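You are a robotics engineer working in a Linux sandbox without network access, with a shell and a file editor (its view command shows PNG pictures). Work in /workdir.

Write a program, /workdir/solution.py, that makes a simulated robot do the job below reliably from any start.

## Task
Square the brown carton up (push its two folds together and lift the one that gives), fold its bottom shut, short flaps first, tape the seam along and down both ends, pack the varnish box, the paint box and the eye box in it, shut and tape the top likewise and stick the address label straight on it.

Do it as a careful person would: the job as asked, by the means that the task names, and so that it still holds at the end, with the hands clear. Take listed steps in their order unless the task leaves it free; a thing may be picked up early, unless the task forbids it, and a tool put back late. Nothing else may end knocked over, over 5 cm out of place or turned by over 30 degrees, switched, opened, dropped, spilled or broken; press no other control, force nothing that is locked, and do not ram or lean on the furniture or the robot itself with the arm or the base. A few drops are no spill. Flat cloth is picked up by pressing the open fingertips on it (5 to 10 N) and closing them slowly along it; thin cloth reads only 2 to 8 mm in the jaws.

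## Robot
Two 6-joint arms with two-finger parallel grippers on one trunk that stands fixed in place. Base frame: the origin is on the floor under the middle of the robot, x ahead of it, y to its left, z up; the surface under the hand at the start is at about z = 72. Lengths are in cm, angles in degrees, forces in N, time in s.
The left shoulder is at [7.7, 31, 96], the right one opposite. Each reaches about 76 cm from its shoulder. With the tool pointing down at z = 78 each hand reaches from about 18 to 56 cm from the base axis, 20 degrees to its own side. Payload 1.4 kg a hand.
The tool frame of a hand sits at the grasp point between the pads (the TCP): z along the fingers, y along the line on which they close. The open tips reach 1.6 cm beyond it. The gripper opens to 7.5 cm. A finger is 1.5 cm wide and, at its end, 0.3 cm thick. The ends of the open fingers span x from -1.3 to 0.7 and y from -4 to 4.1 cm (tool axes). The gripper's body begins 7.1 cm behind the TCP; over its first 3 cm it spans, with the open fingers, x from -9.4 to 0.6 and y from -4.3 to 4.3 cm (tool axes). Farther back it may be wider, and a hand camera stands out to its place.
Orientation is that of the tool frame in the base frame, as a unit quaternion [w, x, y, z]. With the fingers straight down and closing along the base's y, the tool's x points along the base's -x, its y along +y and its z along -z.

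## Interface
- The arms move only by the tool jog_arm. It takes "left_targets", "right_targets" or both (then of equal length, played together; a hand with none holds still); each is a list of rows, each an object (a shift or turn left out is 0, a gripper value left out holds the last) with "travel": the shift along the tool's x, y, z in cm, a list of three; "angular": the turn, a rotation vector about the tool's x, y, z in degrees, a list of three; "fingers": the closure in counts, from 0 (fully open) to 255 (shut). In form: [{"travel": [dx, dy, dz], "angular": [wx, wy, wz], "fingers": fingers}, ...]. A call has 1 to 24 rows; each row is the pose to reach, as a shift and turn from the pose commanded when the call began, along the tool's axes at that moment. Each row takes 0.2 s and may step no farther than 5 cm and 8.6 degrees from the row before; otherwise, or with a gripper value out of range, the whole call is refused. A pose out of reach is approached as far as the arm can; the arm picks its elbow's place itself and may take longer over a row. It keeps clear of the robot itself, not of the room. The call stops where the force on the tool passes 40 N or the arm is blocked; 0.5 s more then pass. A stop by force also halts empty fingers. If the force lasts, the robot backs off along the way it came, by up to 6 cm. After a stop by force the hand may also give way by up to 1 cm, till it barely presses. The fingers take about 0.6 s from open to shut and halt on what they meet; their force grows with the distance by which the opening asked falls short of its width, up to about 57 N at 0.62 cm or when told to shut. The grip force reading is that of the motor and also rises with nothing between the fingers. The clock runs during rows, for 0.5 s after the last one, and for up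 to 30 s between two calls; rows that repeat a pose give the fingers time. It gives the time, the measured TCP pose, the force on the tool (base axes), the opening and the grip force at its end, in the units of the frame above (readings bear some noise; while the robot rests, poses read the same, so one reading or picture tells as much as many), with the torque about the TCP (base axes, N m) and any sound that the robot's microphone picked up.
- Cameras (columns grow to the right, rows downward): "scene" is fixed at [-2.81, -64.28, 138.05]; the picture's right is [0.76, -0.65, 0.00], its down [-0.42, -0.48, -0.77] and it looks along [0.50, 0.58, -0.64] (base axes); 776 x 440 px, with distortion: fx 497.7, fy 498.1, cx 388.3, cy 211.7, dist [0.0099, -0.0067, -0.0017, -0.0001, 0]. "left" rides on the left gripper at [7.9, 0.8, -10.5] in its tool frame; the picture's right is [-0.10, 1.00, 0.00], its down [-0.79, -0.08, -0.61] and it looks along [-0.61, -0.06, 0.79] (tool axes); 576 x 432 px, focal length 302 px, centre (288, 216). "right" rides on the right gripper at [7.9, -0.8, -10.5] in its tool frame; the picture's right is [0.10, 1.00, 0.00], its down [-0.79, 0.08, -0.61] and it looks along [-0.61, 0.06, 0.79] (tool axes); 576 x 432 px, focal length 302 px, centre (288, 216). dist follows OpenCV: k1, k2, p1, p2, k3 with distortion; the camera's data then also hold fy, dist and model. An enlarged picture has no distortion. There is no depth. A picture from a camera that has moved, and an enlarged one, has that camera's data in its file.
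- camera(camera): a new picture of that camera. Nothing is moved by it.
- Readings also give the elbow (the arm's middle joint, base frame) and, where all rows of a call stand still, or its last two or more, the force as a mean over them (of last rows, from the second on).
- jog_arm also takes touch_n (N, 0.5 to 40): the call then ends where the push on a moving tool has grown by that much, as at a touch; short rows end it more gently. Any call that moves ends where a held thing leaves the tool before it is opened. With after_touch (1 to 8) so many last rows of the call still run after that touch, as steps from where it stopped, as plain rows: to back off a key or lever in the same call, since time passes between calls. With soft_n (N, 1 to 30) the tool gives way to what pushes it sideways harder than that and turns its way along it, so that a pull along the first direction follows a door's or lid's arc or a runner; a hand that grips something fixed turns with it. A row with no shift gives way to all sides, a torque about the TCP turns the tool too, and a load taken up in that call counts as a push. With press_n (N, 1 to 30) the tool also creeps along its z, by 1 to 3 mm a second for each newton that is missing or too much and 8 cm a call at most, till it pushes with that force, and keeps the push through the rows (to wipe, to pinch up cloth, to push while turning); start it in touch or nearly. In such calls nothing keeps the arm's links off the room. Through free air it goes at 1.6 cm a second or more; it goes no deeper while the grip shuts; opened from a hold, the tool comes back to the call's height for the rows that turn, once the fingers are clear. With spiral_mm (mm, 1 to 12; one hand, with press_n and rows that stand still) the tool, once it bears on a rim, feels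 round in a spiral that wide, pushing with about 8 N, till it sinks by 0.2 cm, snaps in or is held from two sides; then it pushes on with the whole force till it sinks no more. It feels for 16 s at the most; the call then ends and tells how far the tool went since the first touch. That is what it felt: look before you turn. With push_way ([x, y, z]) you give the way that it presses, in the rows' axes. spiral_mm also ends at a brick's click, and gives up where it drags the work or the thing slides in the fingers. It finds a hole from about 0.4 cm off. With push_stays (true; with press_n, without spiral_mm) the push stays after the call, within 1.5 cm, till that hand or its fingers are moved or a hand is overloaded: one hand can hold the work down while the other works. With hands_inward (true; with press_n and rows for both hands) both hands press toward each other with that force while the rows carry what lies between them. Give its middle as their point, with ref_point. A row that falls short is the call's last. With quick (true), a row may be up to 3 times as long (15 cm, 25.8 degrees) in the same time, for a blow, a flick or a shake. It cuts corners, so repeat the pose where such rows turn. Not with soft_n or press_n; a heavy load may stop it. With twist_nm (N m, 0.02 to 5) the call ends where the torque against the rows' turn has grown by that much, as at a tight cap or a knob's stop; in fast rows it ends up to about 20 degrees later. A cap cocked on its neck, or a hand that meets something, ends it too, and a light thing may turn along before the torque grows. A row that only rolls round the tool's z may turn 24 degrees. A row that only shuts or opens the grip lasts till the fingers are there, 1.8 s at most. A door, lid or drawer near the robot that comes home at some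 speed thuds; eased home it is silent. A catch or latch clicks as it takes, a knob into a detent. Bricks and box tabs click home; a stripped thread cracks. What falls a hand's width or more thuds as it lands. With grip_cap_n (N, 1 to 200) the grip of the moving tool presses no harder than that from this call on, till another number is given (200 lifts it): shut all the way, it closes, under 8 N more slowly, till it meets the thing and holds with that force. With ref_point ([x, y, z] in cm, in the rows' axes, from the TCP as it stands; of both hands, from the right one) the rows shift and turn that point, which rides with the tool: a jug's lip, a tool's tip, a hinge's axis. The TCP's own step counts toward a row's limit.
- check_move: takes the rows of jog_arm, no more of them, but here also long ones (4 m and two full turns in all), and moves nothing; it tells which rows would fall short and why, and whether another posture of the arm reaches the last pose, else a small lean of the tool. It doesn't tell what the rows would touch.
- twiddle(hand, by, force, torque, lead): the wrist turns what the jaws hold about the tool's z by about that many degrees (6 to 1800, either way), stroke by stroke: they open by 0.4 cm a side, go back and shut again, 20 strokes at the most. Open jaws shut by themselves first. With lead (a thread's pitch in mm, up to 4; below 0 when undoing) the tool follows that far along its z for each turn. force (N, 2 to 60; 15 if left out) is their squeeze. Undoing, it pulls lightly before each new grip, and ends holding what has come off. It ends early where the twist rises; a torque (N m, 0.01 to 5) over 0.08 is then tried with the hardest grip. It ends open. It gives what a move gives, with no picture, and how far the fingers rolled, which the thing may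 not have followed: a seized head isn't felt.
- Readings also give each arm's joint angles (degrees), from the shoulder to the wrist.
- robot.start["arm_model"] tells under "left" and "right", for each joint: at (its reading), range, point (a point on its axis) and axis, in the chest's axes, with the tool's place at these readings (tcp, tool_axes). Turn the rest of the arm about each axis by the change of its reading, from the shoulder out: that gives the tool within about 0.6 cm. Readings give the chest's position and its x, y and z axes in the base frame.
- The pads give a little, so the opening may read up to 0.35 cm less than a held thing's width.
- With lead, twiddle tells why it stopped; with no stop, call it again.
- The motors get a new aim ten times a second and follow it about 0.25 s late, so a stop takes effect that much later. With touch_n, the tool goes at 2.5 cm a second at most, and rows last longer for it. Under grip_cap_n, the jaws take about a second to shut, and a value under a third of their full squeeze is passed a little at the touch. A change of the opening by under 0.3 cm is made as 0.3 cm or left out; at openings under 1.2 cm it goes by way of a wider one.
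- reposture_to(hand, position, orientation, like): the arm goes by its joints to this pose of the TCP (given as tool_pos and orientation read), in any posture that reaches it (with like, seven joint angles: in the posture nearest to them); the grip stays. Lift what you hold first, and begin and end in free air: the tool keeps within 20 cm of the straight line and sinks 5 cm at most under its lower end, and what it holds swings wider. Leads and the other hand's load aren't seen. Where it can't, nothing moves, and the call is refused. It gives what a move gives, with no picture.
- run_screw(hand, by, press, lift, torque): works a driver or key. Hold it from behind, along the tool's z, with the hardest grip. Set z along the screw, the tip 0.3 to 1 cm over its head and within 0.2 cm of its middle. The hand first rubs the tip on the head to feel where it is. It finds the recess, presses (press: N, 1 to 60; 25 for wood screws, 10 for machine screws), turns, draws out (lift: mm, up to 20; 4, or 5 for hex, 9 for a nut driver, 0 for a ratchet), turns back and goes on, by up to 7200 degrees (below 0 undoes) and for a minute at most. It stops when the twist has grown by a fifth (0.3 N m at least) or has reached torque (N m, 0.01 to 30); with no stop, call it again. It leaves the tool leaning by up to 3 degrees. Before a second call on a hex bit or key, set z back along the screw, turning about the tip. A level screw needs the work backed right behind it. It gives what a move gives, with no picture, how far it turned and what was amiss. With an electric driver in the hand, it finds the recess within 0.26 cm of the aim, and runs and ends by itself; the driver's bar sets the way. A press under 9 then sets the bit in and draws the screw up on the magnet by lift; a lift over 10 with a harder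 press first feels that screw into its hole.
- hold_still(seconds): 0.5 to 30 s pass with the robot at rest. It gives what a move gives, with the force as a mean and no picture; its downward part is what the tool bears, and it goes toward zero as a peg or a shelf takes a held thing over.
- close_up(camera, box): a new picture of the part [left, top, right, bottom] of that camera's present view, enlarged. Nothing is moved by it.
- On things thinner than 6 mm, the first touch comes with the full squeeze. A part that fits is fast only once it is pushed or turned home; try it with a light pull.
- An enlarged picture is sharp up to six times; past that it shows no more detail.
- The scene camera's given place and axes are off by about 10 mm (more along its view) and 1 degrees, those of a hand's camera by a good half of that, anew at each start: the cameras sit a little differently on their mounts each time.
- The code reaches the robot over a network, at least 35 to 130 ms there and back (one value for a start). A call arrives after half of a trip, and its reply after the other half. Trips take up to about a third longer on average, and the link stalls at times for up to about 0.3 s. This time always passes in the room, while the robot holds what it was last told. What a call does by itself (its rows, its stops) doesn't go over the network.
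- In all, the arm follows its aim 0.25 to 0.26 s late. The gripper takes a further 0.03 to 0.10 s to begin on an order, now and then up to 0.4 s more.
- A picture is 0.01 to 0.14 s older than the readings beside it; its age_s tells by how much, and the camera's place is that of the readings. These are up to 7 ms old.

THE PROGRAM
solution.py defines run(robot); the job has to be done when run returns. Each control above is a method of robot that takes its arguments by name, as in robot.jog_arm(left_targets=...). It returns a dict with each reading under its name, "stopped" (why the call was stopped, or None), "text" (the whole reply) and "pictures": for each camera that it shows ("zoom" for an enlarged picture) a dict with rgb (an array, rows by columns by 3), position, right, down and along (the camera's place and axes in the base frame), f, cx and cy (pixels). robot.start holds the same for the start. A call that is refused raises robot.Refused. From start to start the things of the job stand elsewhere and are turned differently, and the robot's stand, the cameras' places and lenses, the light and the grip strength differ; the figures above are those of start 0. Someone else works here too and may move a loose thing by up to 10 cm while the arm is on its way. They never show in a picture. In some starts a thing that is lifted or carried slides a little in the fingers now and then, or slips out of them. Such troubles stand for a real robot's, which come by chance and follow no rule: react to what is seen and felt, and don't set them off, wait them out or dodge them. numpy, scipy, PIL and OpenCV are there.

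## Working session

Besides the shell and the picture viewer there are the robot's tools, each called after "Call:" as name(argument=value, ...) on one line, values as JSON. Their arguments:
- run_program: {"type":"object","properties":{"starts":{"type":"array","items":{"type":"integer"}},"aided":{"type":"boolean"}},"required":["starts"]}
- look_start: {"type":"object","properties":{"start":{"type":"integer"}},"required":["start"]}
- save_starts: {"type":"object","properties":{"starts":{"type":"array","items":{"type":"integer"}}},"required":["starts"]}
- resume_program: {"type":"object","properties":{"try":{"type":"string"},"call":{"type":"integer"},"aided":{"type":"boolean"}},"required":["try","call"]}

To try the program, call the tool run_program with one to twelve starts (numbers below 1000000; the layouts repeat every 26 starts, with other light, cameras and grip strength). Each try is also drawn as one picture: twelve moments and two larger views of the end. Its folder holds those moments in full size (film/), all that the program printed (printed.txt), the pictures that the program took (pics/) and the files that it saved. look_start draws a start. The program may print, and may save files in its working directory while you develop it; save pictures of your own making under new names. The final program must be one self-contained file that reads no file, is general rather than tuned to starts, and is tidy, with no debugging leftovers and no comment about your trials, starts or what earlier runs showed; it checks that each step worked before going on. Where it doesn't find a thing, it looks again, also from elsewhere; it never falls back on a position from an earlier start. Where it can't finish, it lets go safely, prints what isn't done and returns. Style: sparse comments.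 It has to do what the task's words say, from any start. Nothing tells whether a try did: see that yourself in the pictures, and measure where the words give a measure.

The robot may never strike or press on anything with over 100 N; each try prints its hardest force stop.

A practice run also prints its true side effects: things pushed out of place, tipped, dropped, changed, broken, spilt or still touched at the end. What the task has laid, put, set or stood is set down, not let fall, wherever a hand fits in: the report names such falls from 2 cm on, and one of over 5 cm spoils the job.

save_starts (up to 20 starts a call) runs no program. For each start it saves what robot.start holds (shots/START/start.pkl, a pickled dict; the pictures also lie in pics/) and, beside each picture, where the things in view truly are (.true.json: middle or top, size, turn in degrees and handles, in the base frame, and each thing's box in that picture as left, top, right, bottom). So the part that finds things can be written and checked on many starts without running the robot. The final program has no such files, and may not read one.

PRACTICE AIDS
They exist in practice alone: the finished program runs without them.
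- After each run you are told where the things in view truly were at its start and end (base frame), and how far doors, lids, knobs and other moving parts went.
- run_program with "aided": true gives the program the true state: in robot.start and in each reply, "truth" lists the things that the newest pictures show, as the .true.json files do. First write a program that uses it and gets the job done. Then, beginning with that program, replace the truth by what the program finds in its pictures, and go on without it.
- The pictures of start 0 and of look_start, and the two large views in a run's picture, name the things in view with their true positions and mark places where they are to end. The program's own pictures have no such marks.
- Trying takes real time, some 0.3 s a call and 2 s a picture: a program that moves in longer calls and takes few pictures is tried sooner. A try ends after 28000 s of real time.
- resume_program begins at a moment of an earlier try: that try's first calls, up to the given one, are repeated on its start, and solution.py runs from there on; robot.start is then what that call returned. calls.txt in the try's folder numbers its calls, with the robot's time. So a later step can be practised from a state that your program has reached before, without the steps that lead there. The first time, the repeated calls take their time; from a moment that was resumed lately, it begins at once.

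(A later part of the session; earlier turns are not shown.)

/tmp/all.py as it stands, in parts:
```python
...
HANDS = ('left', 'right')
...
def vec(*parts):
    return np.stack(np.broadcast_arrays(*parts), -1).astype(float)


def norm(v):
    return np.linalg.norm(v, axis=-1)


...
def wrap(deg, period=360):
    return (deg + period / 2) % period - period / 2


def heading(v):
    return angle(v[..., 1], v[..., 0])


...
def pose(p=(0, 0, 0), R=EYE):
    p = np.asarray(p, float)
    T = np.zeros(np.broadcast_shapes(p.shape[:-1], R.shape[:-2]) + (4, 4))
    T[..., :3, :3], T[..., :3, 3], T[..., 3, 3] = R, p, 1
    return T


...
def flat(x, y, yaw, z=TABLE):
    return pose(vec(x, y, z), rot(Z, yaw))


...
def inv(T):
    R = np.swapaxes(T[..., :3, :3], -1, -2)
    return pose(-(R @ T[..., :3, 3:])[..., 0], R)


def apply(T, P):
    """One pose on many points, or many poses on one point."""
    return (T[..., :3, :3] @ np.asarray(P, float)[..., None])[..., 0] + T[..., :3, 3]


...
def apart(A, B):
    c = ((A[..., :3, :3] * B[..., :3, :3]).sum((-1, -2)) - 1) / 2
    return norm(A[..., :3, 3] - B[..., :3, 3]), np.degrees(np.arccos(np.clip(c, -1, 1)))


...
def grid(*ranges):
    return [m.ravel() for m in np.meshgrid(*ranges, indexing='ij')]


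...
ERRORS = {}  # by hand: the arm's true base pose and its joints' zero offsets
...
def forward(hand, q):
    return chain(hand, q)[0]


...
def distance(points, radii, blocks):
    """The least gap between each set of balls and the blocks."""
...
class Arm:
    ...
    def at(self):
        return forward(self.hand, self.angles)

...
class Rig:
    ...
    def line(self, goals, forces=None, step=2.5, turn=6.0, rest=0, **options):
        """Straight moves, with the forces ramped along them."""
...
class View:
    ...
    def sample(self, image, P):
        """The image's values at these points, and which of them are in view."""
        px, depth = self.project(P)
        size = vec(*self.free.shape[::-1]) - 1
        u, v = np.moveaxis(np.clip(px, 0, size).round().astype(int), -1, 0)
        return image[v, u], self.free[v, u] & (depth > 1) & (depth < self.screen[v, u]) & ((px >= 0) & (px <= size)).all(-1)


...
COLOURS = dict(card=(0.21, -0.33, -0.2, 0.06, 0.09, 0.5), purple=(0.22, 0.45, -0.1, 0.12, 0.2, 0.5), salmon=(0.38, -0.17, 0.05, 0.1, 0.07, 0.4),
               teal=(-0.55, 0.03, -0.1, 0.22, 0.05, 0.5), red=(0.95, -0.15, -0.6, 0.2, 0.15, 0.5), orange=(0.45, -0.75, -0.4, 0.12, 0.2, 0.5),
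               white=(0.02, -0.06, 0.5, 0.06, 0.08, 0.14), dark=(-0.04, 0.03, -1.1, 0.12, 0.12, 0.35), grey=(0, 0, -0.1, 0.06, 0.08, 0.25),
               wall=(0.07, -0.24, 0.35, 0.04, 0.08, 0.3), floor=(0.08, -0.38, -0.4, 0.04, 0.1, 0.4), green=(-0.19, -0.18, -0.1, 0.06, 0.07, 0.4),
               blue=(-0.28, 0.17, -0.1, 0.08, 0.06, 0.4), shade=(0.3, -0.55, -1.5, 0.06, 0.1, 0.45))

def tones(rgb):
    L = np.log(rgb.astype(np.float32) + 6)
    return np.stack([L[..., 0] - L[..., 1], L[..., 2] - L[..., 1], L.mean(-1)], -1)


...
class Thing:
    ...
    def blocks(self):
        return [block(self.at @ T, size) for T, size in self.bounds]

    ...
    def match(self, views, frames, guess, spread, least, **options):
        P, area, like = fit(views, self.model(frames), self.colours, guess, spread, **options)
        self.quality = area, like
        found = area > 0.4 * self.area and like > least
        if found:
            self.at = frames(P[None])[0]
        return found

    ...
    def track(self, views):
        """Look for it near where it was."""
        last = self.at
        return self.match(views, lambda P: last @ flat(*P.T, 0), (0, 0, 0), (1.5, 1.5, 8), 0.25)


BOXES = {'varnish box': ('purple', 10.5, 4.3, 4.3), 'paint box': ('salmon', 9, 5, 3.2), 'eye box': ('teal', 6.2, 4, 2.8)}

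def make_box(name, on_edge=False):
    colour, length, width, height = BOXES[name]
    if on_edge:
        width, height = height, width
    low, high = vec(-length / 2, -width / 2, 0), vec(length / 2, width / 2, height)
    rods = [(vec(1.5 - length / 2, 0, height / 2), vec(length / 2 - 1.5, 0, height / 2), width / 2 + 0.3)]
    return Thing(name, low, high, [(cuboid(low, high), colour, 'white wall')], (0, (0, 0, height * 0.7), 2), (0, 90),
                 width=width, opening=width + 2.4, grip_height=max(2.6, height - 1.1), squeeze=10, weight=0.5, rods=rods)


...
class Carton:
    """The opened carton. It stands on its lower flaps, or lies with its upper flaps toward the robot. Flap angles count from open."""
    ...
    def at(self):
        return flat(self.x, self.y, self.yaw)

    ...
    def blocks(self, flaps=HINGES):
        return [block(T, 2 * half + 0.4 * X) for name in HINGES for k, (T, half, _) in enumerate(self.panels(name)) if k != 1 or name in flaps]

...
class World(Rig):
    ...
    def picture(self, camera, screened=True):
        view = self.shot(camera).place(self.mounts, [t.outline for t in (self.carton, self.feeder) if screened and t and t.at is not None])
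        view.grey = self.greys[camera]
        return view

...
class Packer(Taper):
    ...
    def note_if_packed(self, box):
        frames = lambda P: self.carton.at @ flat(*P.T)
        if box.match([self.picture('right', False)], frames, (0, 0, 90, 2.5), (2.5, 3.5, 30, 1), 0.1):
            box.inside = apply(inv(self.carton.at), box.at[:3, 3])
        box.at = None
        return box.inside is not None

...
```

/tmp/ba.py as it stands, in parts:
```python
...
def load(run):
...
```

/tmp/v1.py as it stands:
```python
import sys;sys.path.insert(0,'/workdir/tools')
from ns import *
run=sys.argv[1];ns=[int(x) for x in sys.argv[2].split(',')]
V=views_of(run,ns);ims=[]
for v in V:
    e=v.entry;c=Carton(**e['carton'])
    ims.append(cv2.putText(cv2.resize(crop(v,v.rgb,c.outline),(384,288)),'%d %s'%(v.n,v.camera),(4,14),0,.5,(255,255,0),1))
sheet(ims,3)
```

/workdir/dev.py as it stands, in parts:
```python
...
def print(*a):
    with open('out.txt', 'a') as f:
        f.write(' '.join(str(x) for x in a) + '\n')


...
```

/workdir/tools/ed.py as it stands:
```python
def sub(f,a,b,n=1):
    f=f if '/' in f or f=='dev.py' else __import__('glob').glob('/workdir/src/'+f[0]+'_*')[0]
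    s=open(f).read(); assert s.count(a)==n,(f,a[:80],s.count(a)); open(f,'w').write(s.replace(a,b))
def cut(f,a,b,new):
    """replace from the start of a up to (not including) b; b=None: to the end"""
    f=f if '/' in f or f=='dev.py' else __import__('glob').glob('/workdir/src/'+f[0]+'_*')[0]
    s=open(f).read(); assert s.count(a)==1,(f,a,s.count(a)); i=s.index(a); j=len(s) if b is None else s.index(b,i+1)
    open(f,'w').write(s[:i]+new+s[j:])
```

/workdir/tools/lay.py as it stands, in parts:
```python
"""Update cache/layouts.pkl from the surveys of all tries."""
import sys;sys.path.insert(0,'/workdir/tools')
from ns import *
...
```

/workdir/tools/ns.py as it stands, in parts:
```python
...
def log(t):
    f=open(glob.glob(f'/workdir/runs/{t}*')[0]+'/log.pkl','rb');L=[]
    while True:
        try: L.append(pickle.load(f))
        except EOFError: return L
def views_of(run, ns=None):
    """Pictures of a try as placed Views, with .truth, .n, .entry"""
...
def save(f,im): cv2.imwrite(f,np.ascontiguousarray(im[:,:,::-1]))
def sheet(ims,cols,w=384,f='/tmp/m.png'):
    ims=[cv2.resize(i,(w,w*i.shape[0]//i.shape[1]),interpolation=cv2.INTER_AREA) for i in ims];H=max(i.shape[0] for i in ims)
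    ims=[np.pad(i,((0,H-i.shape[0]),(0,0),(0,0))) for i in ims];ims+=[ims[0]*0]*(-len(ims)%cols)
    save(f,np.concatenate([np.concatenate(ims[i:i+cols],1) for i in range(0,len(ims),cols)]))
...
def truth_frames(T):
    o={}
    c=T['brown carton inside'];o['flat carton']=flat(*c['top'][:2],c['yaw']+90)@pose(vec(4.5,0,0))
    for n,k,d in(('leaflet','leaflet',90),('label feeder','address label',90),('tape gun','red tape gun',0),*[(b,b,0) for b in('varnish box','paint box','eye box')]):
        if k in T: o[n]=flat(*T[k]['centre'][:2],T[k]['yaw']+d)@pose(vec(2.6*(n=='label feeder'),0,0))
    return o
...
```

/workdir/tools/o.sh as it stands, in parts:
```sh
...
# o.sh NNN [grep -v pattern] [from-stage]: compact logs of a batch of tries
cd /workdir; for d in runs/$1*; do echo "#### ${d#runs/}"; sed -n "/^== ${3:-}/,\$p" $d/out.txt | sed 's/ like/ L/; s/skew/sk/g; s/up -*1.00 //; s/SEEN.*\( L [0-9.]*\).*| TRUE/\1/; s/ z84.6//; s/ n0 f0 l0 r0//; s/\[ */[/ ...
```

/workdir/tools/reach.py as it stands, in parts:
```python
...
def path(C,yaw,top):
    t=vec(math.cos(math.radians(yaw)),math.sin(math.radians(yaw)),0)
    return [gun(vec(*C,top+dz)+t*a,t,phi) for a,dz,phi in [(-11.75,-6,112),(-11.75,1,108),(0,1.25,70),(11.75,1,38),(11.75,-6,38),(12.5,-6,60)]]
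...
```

```bash
cd /workdir && grep -A400 "^341 > carry" runs/078_start44/out.txt | sed 's/ like/ L/; s/skew/sk/g; s/up -*1.00 //; s/| TRUE.*//; s/ z84.6//; s/\[ */[/g; s/  */ /g; s/; the commanded.*one//' | grep -v "flank" | cut -c1-130 | head -48 | grep -v "^3[3-9].*seen\|^4.*SEEN"; python3 /tmp/v1.py 078_start44 334,335,336,356,357,358
```

```text
341 > carry (39.5 -15.0) yaw 0.0 sk 0.3 n90 f90 l90 r90
347 SEEN (41.6 -19.6) yaw 43.4 sk 0.3 n90 f90 l90 r90 L 0.77/732 
359 SEEN (39.3 -14.9) yaw -1.7 sk 0.3 n90 f90 l90 r90 L 0.71/1029 
359 SEEN (39.3 -14.9) yaw -1.7 sk 0.3 n90 f90 l90 r90 L 0.72/1028 
 tape place 41.0 -19.0 41.0
359 > carry (41.0 -19.0) yaw 41.0 sk 0.3 n90 f90 l90 r90
365 SEEN (39.3 -14.9) yaw -0.5 sk 0.3 n90 f90 l90 r90 L 0.80/673 
377 SEEN (41.2 -19.0) yaw 41.6 sk 0.3 n90 f90 l90 r90 L 0.73/1035 
377 SEEN (41.2 -19.0) yaw 41.5 sk 0.3 n73 f64 l97 r93 L 0.72/1030 
378 > pick right tape gun
392 SEEN (41.2 -19.0) yaw 41.0 sk 0.3 n90 f90 l90 r90 L 0.83/414 
STOP 428 stopped in row 10 (right hand): the arm was blocked ['lay_tape', 'stroke', 'roll', 'line']
TROUBLE 428 the tape gun was stopped ['seal', 'tape', 'lay_tape', 'stroke', 'roll']
436 > release right [49.8 -53.4]
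447 > carry (39.5 -15.0) yaw 0.0 sk 0.3 n90 f90 l90 r90
472 bare [[10.9, -1.0], [10.9, -2.0], [10.9, -3.0], [10.9, -4.0]]
 tape place 41.0 -19.0 41.0
472 > carry (41.0 -19.0) yaw 41.0 sk 0.3 n90 f61 l83 r81
492 > pick right tape gun
 score 2302 ['right'] ['f', 'pick'] -129 [5.4 5.4 5.4 5.4 5.4 5.4 5.4 5.4 5.4 5.4 5.4 5.4]
TROUBLE 492 the right hand cannot reach its work ['seal', 'tape', 'lay_tape', 'pick', 'choose']
504 SEEN (33.5 -2.1) yaw -8.2 sk -0.3 n90 f90 l90 r90 L 0.73/944 
504 SEEN (33.6 -2.1) yaw -8.4 sk -0.3 n90 f90 l90 r90 L 0.73/936 
504 > pick left paint box
507 seen paint box False [11.27 0.58] 
507 seen paint box False [92.14 -0.06] 
507 seen paint box False [56.93 -0.04] 
507 seen paint box False [11.29 0.59] 
507 > search paint box
511 seen paint box True [35.44 0.52] err 0.2 0.0 yaw 0.6
511 seen paint box False [96.27 -0.01] 
511 seen paint box False [102.44 -0.04] 
514 seen paint box False [11.27 0.58] 
514 seen paint box False [65.26 -0.22] 
514 seen paint box False [11.29 0.58] 
514 seen paint box False [86.31 -0.19] 
```

View /tmp/m.png

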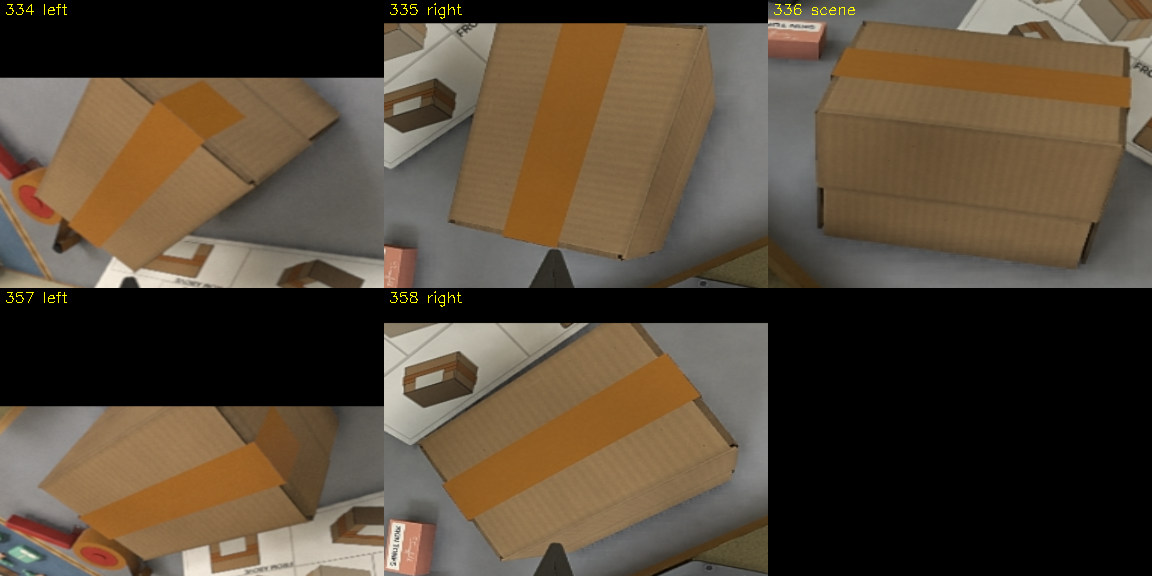

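```bash
cd /workdir && python3 - <<'E'
for s,a,b in ((44,283,325),(44,392,430),(53,278,320),(53,425,465)):
    L=[l.split() for l in open(f'runs/078_start{s}/calls.txt') if l[0].isdigit()]
    t={int(l[0]):float(l[1]) for l in L}
    print(s,a,' '.join('%.1f'%(t[n]-t[n-1]) for n in range(a+1,b)))
E
grep -B12 -A3 "^STOP 463" runs/078_start53/out.txt | grep -v seen | cut -c1-140; ls runs/078_start44/ runs/078_start44/film | head -30 | tr '\n' ' '
```

```text
44 283 3.4 1.8 2.1 1.6 1.2 1.7 1.4 1.6 0.7 1.6 1.6 0.9 1.4 1.4 0.9 1.4 1.8 1.8 1.6 3.1 1.6 2.6 2.3 2.4 2.2 1.4 0.9 1.0 3.0 1.5 1.6 1.0 1.5 1.6 3.2 2.0 1.7 1.6 5.3 5.6 5.3
44 392 3.2 2.0 2.1 1.6 1.2 1.8 1.3 1.6 0.8 1.5 1.6 1.4 1.3 1.4 1.0 1.3 1.8 1.6 1.6 3.2 1.6 2.6 2.4 2.4 1.9 1.4 0.9 1.0 3.2 1.8 1.5 1.0 2.4 2.6 3.0 3.0 1.5
53 278 3.3 1.8 2.2 1.6 1.1 2.2 1.3 1.6 0.8 1.6 1.5 1.0 1.4 1.4 1.0 1.3 1.8 1.6 1.4 2.9 1.4 2.6 2.4 2.3 2.0 1.4 1.0 1.1 3.0 1.6 1.6 1.0 1.6 1.5 3.0 2.0 1.8 1.6 4.2 5.6 5.4
53 425 5.4 0.0 0.1 3.4 1.8 2.2 1.5 1.2 1.9 1.4 1.5 0.8 1.6 1.5 1.0 1.4 1.4 0.9 1.4 1.8 1.6 1.4 2.9 1.4 2.6 2.3 2.4 2.0 1.5 0.7 1.0 2.8 2.0 1.6 0.9 2.0 2.8 3.3 1.4
  flank 53 [-9.54  3.14  6.62] [-0.   -0.64 -0.77] [5.4  2.06]
396 SEEN (40.8 -14.3) yaw -7.6 skew -1.9 n90 f90 l90 r90 like 0.73/1092 | TRUE (40.8 -14.5 z84.6) yaw -8.1 skew -0.5 up -1.00 Bb=90 Bf=90 Bl
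  score 16 ['right'] ['tape', 'station'] 26 [5.4 5.4 5.4 5.4 5.4 5.4 1.6 2.6 5.4 4.8]
  tape place 38.0 -18.0 37.0
396 > carry (38.0 -18.0) yaw 37.0 skew -1.9 n90 f90 l90 r90
402 SEEN (40.8 -14.5) yaw -7.7 skew -1.9 n90 f90 l90 r90 like 0.76/729 | TRUE (40.8 -14.5 z84.6) yaw -8.1 skew -0.5 up -1.00 Bb=90 Bf=90 Bl=
413 SEEN (38.0 -17.9) yaw 36.6 skew -1.9 n58 f73 l79 r82 like 0.72/1017 | TRUE (38.0 -17.9 z84.6) yaw 37.0 skew -0.5 up -1.00 Bb=90 Bf=90 Bl
413 SEEN (38.1 -17.9) yaw 36.6 skew -1.9 n57 f67 l84 r84 like 0.72/1016 | TRUE (38.0 -17.9 z84.6) yaw 37.0 skew -0.5 up -1.00 Bb=90 Bf=90 Bl
414 > pick right tape gun
428 SEEN (38.1 -18.1) yaw 36.6 skew -1.9 n58 f73 l79 r82 like 0.76/424 | TRUE (38.0 -17.9 z84.6) yaw 37.0 skew -0.5 up -1.00 Bb=90 Bf=90 Bl=
STOP 463 stopped in row 11 (right hand): the arm was blocked; the commanded pose is now the measured one ['lay_tape', 'stroke', 'roll', 'lin
TROUBLE 463 the tape gun was stopped ['seal', 'tape', 'lay_tape', 'stroke', 'roll']
471 > release right [ 46.  -61.4]
STOP 474 stopped in row 2 (right hand): the force on the tool passed its limit at 40 N (the readings are from after the stop); the commande 
runs/078_start44/: calls.txt film film.png log.pkl out.txt pics printed.txt solution.py  runs/078_start44/film: 00_0s.png 01_115s.png 02_308s.png 03_500s.png 04_664s.png 05_975s.png 06_992s.png 07_1013s.png 08_1047s.png 09_1065s.png 10_1086s.png 11_1090s.png 
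```

```bash
cd /workdir && for s in 53 54 55; do grep -A400 "^== pack" runs/078_start$s/out.txt | grep -v "SEEN" | sed 's/\[ */[/g; s/  */ /g; s/; the commanded.*one//' | cut -c1-100 | sed -n '1,200p' | grep -A22 -m1 "pick.*paint" | awk '{printf "%s | ", $0} END{print ""}' | sed 's/paint box/P/g; s/seen //g'; echo; done
```

```text
621 > pick left P | 624 P True [56.76 0.29] err -0.2 -0.2 yaw -0.7 | 630 > release left [24. 6.] | 634 > pick right P |  score 49 ['right'] ['f', 'pick'] 33 [5.4 4.2 5.4 3.6 1.4 0.1 -0.1] | 639 P False [55.48 -0.11]  | 639 P False [52.46 -0.04]  | 639 P False [62.02 -0. ]  | 639 P False [54.11 -0.11]  | 639 > search P | 644 P False [112.56 -0. ]  | 644 P False [97.79 -0.05]  | 644 P False [111.95 -0.13]  | 644 P False [104.93 -0.02]  | 644 P False [113.58 -0. ]  | 644 P False [115.91 -0.17]  | 647 P False [93.88 -0.07]  | 647 P False [106.3 -0.06]  | 647 P False [148.01 -0.07]  | 647 P False [87.08 -0.06]  | 647 P False [104.93 -0.02]  | 647 P False [113.58 -0. ]  | 650 P False [170.16 -0. ]  | 

492 > pick left P | 495 P True [87.08 0.68] err -0.1 0.0 yaw -0.8 | 501 > release left [39.5 8. ] | 505 > pick right P |  score 39 ['right'] ['f', 'pick'] 13 [5.4 4.5 5.4 3.6 1.4 0.1 0.1] | 510 P True [59.23 0.48] err 0.4 0.1 yaw -0.2 | STOP 515 stopped in row 7 (right hand): the held thing left the tool ['pack_box', 'go', 'travel', 't | TROUBLE 515 the P has slipped out of the fingers ['go', 'travel', 'travel', 'follow', 'check | 530 P False [55.72 -0.87]  |  inside None (array([-4.5, 24.2, 1.6]), 144.0, 0) | 530 > search P | 534 P True [110.55 0.58] err 0.1 -0.0 yaw 0.0 | 534 P False [51.34 -0.01]  | 534 P True [86.79 0.47] err 1.0 0.4 yaw 0.4 | 534 > pick right P |  score 32 ['right'] ['f', 'pick'] 19 [5.4 5.4 5.4 4.9 2.2 0.3 0.2] | 539 P True [41.12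 0.47] err 0.1 0.8 yaw -0.2 |  score 32 ['right'] ['f', 'pick'] 20 [5.4 5.1 5.4 4.9 2.2 0.3 0.2] | 547 P True [53.08 0.35] err -0.2 1.1 yaw -0.2 |  score 32 ['right'] ['f', 'pick'] 15 [4.8 4.1 5.4 4.9 2.2 0.3 0.2] | 555 P True [52.39 0.36] err 0.2 1.0 yaw -0.3 |  score 32 ['right'] ['f', 'pick'] 5 [4.5 3.8 5.4 4.9 2.2 0.3 0.2] | 563 P True [47.39 0.4 ] err -0.0 1.0 yaw -0.3 | 

683 > pick left P | 686 P True [38.13 0.46] err -0.6 -0.1 yaw 0.3 | 689 P True [64.19 0.53] err -0.5 -0.0 yaw -0.1 | 694 > release left [40. 8.] | 698 > pick right P |  score 46 ['right'] ['f', 'pick'] 13 [5.4 5.4 5.4 3.6 1.4 0.1 -0. ] | 703 P True [56.59 0.48] err -0.3 -0.1 yaw -0.4 | 715 > release right [36.5 -14.3] 2.5 | 723 P False [0.68 -0.68]  |  inside None (array([-3.1, 0.3, 2.3]), -96.0, 0) | 726 P False [0. 0.]  |  inside None (array([-3.1, 0.3, 2.3]), -96.0, 0) | 726 > search P | 730 P False [50.94 -0.01]  | 730 P False [60.96 -0. ]  | 730 P False [60.46 -0.01]  | 730 P False [40.66 -0.06]  | 730 P False [41.48 -0.05]  | 730 P False [61.33 -0. ]  | 733 P False [101.7 -0.07]  | 733 P False [60.45 -0.19]  | 733 P False [108.64 -0.36]  | 733 P False [86.71 -0.03]  | 
```

```bash
cd /workdir && cat > /tmp/v2.py <<'E'
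import sys;sys.path.insert(0,'/workdir/tools')
from ns import *
ims=[]
for a in sys.argv[1:]:
  run,ns=a.split(':')
  for v in views_of('078_start'+run if len(run)<4 else run,[int(x) for x in ns.split(',')]):
    ims.append(cv2.putText(cv2.resize(v.rgb,(400,300),interpolation=cv2.INTER_AREA),'%s %d %s'%(run,v.n,v.camera),(4,14),0,.5,(255,255,0),1))
sheet(ims,3,400)
E
python3 /tmp/v2.py 53:623,638,639 44:506,507 55:723,726,685 54:546
```

```text
(no output)
```

View /tmp/m.png

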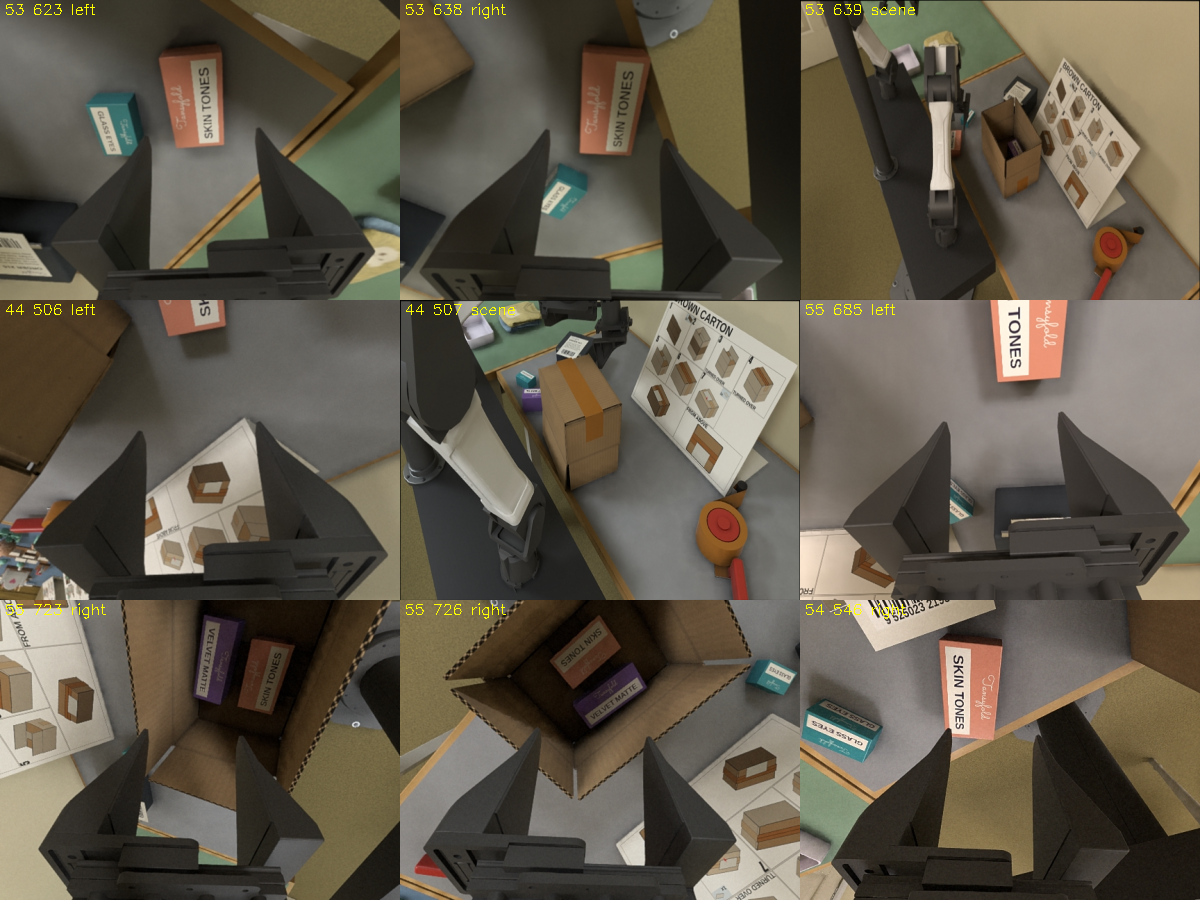

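```bash
cd /workdir
cat > /tmp/c1.py <<'E'
import sys;sys.path.insert(0,'/workdir/tools')
from ns import *
D={n:[] for n in BOXES}
for d in sorted(glob.glob('runs/078*')+glob.glob('runs/056*')+glob.glob('runs/070*')):
  run=d[5:]
  try: V=views_of(run)
  except Exception as e: print(run,e);continue
  for v in V:
    if not hasattr(v,'grey') or not v.truth: continue
    G=v.entry['G']['gauge'];c=v.entry['carton'] and Carton(**v.entry['carton'])
    T=tones(cv2.GaussianBlur(v.rgb,(0,0),.7))-v.grey
    for t in v.truth:
      if t['name'] in BOXES and t.get('tilt',0)<5:
        _,l,w,h=BOXES[t['name']];F=G@flat(*t['centre'][:2],t['yaw'],t['centre'][2]+h/2)
        if F[2,3]>80: continue
        P=apply(F,vec(*grid(np.linspace(-l/2+.9,l/2-.9,12),np.linspace(-w/2+.7,w/2-.7,7),[0])))
        inside=bool(c and (np.abs(apply(inv(c.at),F[:3,3])[:2])<(7,10)).all())
        eye=v.pose[:3,3];ray=F[:3,3]+np.linspace(.05,.9,60)[:,None]*(eye-F[:3,3])
        if c and distance(ray[None],0,c.blocks())[0]<(.5 if inside else 2.5): continue
        tone,ok=v.sample(T,P)
        if ok.mean()>.8 and norm(eye-F[:3,3])<(70 if v.camera!='scene' else 140): D[t['name']].append((run,v.n,v.camera,inside,tone[ok]))
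pickle.dump(D,open('cache/colours.pkl','wb'));print({k:(len(x),sum(e[3] for e in x)) for k,x in D.items()})
E
python3 /tmp/c1.py; cat > /tmp/c2.py <<'E'
import sys;sys.path.insert(0,'/workdir/tools')
from ns import *
D=pickle.load(open('cache/colours.pkl','rb'))
im=np.full((800,1200,3),255,np.uint8)
A=lambda t:(int(300+t[0]*250),int(400-t[1]*300));B=lambda t:(int(900+t[0]*250),int(200-t[2]*220))
for k in np.arange(-1,1.01,.25):
    for f in (A,B): cv2.line(im,(f((k,0,0))[0],0),(f((k,0,0))[0],800),(225,)*3 if k else (150,)*3)
    cv2.line(im,(0,A((0,k,0))[1]),(600,A((0,k,0))[1]),(225,)*3 if k else (150,)*3);cv2.line(im,(600,B((0,0,2*k))[1]),(1200,B((0,0,2*k))[1]),(225,)*3 if k else (150,)*3)
for n,col,key in (('varnish box',(160,0,200),lambda t:t[:,1]+t[:,0]),('paint box',(255,90,60),lambda t:t[:,0]),('eye box',(0,160,160),lambda t:-t[:,0])):
  for run,i,cam,inside,t in D[n]:
    s=key(t);m=np.median(t[s>=np.percentile(s,65)],0);w=np.median(t[t[:,2]>=np.percentile(t[:,2],88)],0)
    for f in (A,B):
        cv2.circle(im,f(m),4 if inside else 2,col,1 if inside else -1)
        if n=='paint box': cv2.circle(im,f(w),4 if inside else 1,(0,0,0),1 if inside else -1)
for n,c in COLOURS.items():
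    cv2.ellipse(im,A(c),(int(c[3]*250),int(c[4]*300)),0,0,360,(0,0,255));cv2.putText(im,n,A(c),0,.45,(0,0,255))
    cv2.ellipse(im,B(c),(int(c[3]*250),int(c[5]*220)),0,0,360,(0,0,255));cv2.putText(im,n,B(c),0,.45,(0,0,255))
save('/tmp/m.png',im)
E
python3 /tmp/c2.py
```

```text
{'varnish box': (243, 74), 'paint box': (234, 14), 'eye box': (319, 6)}
```

View /tmp/m.png

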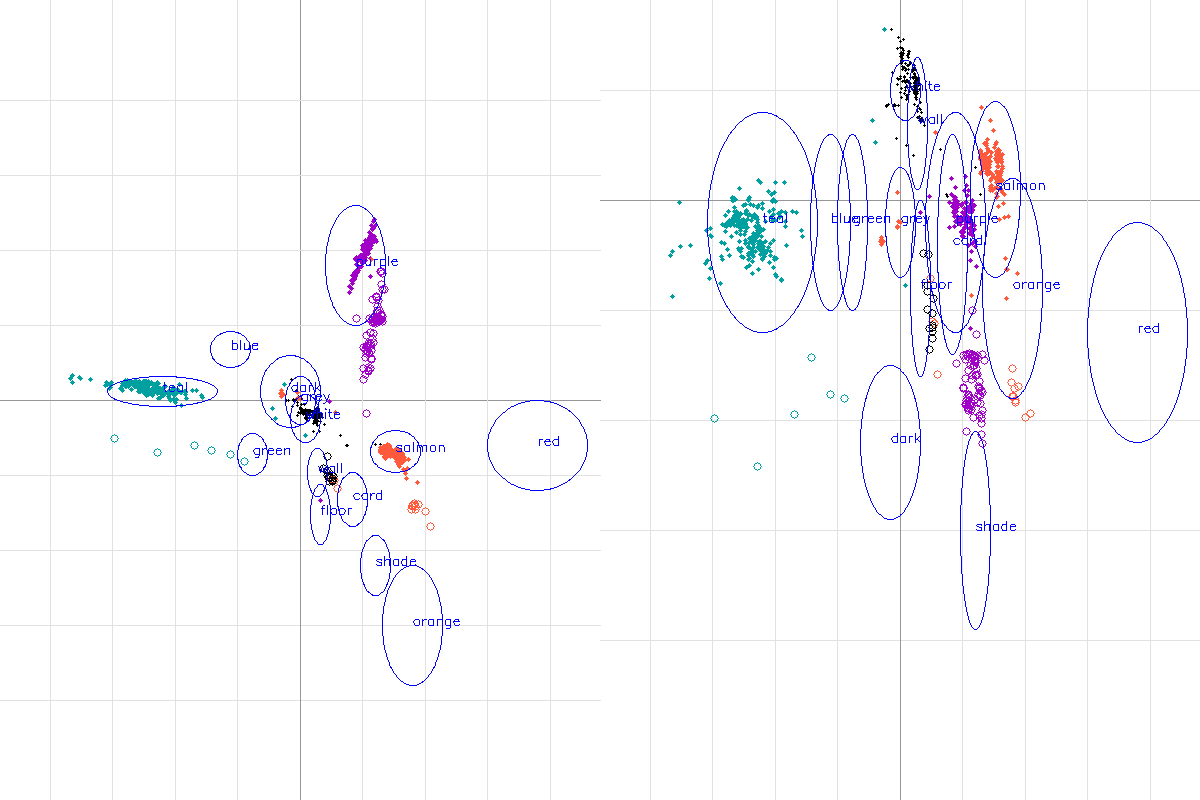

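```bash
cd /workdir && grep -A16 "^TROUBLE 459" runs/078_start43/out.txt | grep -v "SEEN" | sed 's/\[ */[/g; s/  */ /g' | cut -c1-100; cat > /tmp/e3.py <<'E'
from ed import *
sub('e', "shade=(0.3, -0.55, -1.5, 0.06, 0.1, 0.45))", "shade=(0.3, -0.55, -1.5, 0.06, 0.1, 0.45), rust=(0.45, -0.27, -0.55, 0.07, 0.07, 0.4))\nLIGHT_INSIDE = np.float32((0.07, -0.2, -1))")
sub('e', "'paint box': ('salmon',", "'paint box': ('salmon rust',")
sub('e', "colour, 'white wall')]", "colour, 'white wall grey floor')]")
sub('j', "        if box.match([self.picture('right', False)], frames, (0, 0, 90, 2.5), (2.5, 3.5, 30, 1), 0.1):",
 "        view = self.picture('right', False)\n        view.grey = view.grey + LIGHT_INSIDE\n        if box.match([view], frames, (0, 0, 90, 2), (2.5, 3.5, 30, 1), 0.2):")
E
PYTHONPATH=tools python3 /tmp/e3.py; cat > /tmp/c3.py <<'E'
import sys;sys.path.insert(0,'/workdir/tools')
from ns import *
import os
rng=np.random.default_rng(1)
R={n:[] for n in BOXES};I=[]
for d in sorted(glob.glob('runs/078*')+glob.glob('runs/070*')):
  run=d[5:];V=views_of(run)
  for k,v in enumerate(V):
    if not hasattr(v,'grey') or not v.truth or v.camera=='scene': continue
    G=v.entry['G']['gauge'];c=v.entry['carton'] and Carton(**v.entry['carton'])
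    for t in v.truth:
      if t['name'] in BOXES and t.get('tilt',0)<5:
        b=make_box(t['name']);F=G@flat(*t['centre'][:2],t['yaw'],t['centre'][2]-b.high[2]/2)
        inside=bool(c and (np.abs(apply(inv(c.at),F[:3,3])[:2])<(7,10)).all())
        ERRORS.update(v.entry['errors'])
        if inside:
            if v.camera!='right' or norm((v.pose[:3,3]-c.at[:3,3])[:2])>10: continue
            g=v.grey;v.grey=g+LIGHT_INSIDE
            for n in BOXES:
                b=make_box(n);ok=b.match([v],lambda P:c.at@flat(*P.T),(0,0,90,2),(2.5,3.5,30,1),.2)
                there=any(u['name']==n and (np.abs(apply(inv(c.at)@G,u['centre'])[:2])<(7,10)).all() for u in v.truth)
                I.append((run[-2:],v.n,n[:3],there,ok,*np.round(b.quality,2)))
            v.grey=g;break
        elif norm(apply(forward(v.camera,v.q),(0,0,0))-F[:3,3])<12:
            b.at=F@flat(*rng.normal(size=2)*.7,rng.normal()*3,0)
            ok=b.track([v]);E=inv(F)@b.at
            R[t['name']].append((run[-2:],v.n,ok,*np.round(b.quality,2),*E[:2,3].round(1),round(wrap(heading(E[:3,0]),180))))
for n,r in R.items():
    A=np.array([x[2:] for x in r],float);print(n,len(r),'ok',A[:,0].sum(),'like pct',np.percentile(A[:,2],(0,10,50)),'err',np.abs(A[A[:,0]>0,3:]).mean(0))
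    print(*[tuple(map(str,x)) for x in r if not x[2] or max(abs(x[5]),abs(x[6]))>.6],sep='\n')
print(len(I),'wrong',[tuple(map(str,x)) for x in I if x[3]!=x[4]]);print('there',np.percentile([x[6] for x in I if x[3]],(0,10,50)),'absent',np.max([x[6] for x in I if not x[3] and x[5]>10]))
E
python3 /tmp/c3.py | tr -d "'" | cut -c1-700
```

```text
TROUBLE 459 the tape gun has slipped out of the fingers ['go', 'travel', 'travel', 'follow', 'check_
470 > search tape gun
474 seen tape gun False [44.67 0.48] 
477 seen tape gun True [234.61 0.52] err 0.1 -0.2 yaw -1.7
482 > carry (39.5 -16.0) yaw 0.0 skew -1.4 n24 f73 l72 r78
499 > trap_short_flaps
 flank 52 [-9.51 3.08 6.57] [-0.41 -0.72 -0.56] [2.04 0.77]
 tape place 44.0 -19.0 43.0
523 > carry (44.0 -19.0) yaw 43.0 skew 0.8 n90 f90 l90 r90
varnish box 11 ok 11.0 like pct [0.59 0.63 0.66] err [0.26 0.2  0.09]
(43, 59, True, 62.03, 0.67, -1.0, 0.1, -1)
paint box 27 ok 27.0 like pct [0.47 0.57 0.64] err [0.25 0.13 0.15]
(43, 72, True, 61.34, 0.66, -0.8, 0.2, 0)
eye box 5 ok 5.0 like pct [0.66 0.66 0.68] err [0.12 0.18 0.6 ]

60 wrong [(39, 473, var, True, False, 0.41, -0.4), (39, 473, pai, True, False, 1.33, 0.05), (39, 511, var, True, False, 10.82, 0.94), (39, 511, eye, True, False, 0.59, -0.01), (39, 524, pai, True, False, 5.96, -0.25), (55, 710, pai, True, False, 0.04, 0.02)]
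there [-0.4   0.02  0.68] absent -0.0
```

```bash
cd /workdir && cat > /tmp/t4.py <<'E'
import sys;sys.path.insert(0,'/workdir/tools')
from ns import *
for s in (44,53,54,43,55):
    L=[e for e in log('078_start%d'%s) if e['cam'] and 'greys' in e['plain']];ERRORS.update(L[0]['errors'])
    for h in HANDS:
        D=np.array([(e['n'],*apart(forward(h,e['arms'][h]['q']),forward(h,e['arms'][h]['angles']))) for e in L])
        B=[D[(D[:,0]>=a)&(D[:,0]<a+50)] for a in range(50,850,50)]
        print(s,h[0],' '.join('%.1f/%.0f'%tuple(np.median(b[:,1:],0)) for b in B if len(b)),'| max before 400: %.1f %.1f'%tuple(D[D[:,0]<400][:,1:].max(0)))
E
python3 /tmp/t4.py
```

```text
44 l 0.2/0 0.2/0 0.2/1 0.4/0 0.1/0 0.2/0 0.2/0 7.1/21 7.0/21 8.8/21 8.8/21 | max before 400: 0.6 0.9
44 r 0.2/0 0.2/0 0.2/1 0.2/0 0.3/1 0.2/0 0.2/0 2.5/7 4.4/7 4.5/7 4.3/6 | max before 400: 0.5 1.2
53 l 0.2/0 0.3/0 0.3/0 0.3/1 0.3/0 0.2/0 0.2/0 0.3/0 8.8/19 0.6/1 0.5/1 0.5/1 0.4/1 0.2/0 0.3/0 | max before 400: 0.6 0.7
53 r 0.1/0 0.2/1 0.2/0 0.2/1 0.2/0 0.1/0 0.2/0 0.2/1 1.2/3 1.4/2 1.3/2 1.1/3 1.0/2 1.1/2 1.0/2 | max before 400: 0.7 1.5
54 l 0.5/1 0.2/1 0.2/0 0.1/0 0.4/1 0.3/1 0.2/0 0.3/0 0.2/1 0.3/1 0.3/1 0.3/1 0.3/1 | max before 400: 1.0 1.4
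54 r 0.2/0 0.2/0 0.2/0 0.1/0 0.2/0 0.4/1 0.1/0 0.2/0 0.4/1 0.2/0 0.2/0 0.1/0 0.2/0 | max before 400: 1.4 1.9
43 l 0.2/0 0.3/0 0.2/0 0.1/0 0.2/0 0.2/0 0.2/1 0.2/0 0.6/1 0.7/1 0.4/1 0.6/1 | max before 400: 0.4 0.6
43 r 0.2/0 0.3/0 0.2/1 0.1/0 0.2/0 0.1/0 0.1/0 0.5/1 0.2/0 0.1/1 0.5/1 0.2/0 | max before 400: 0.4 1.2
55 l 0.2/0 0.3/0 0.3/1 0.2/0 0.2/1 0.1/0 0.2/0 0.2/0 0.2/0 0.3/0 0.2/0 0.3/1 0.2/0 0.3/1 0.2/0 0.1/0 | max before 400: 0.6 1.1
55 r 0.3/0 0.2/0 0.3/1 0.1/0 0.1/1 0.3/0 0.2/1 0.2/0 0.2/1 0.6/1 0.2/0 0.2/0 0.4/0 0.2/0 0.2/0 0.2/0 | max before 400: 1.1 1.9
```

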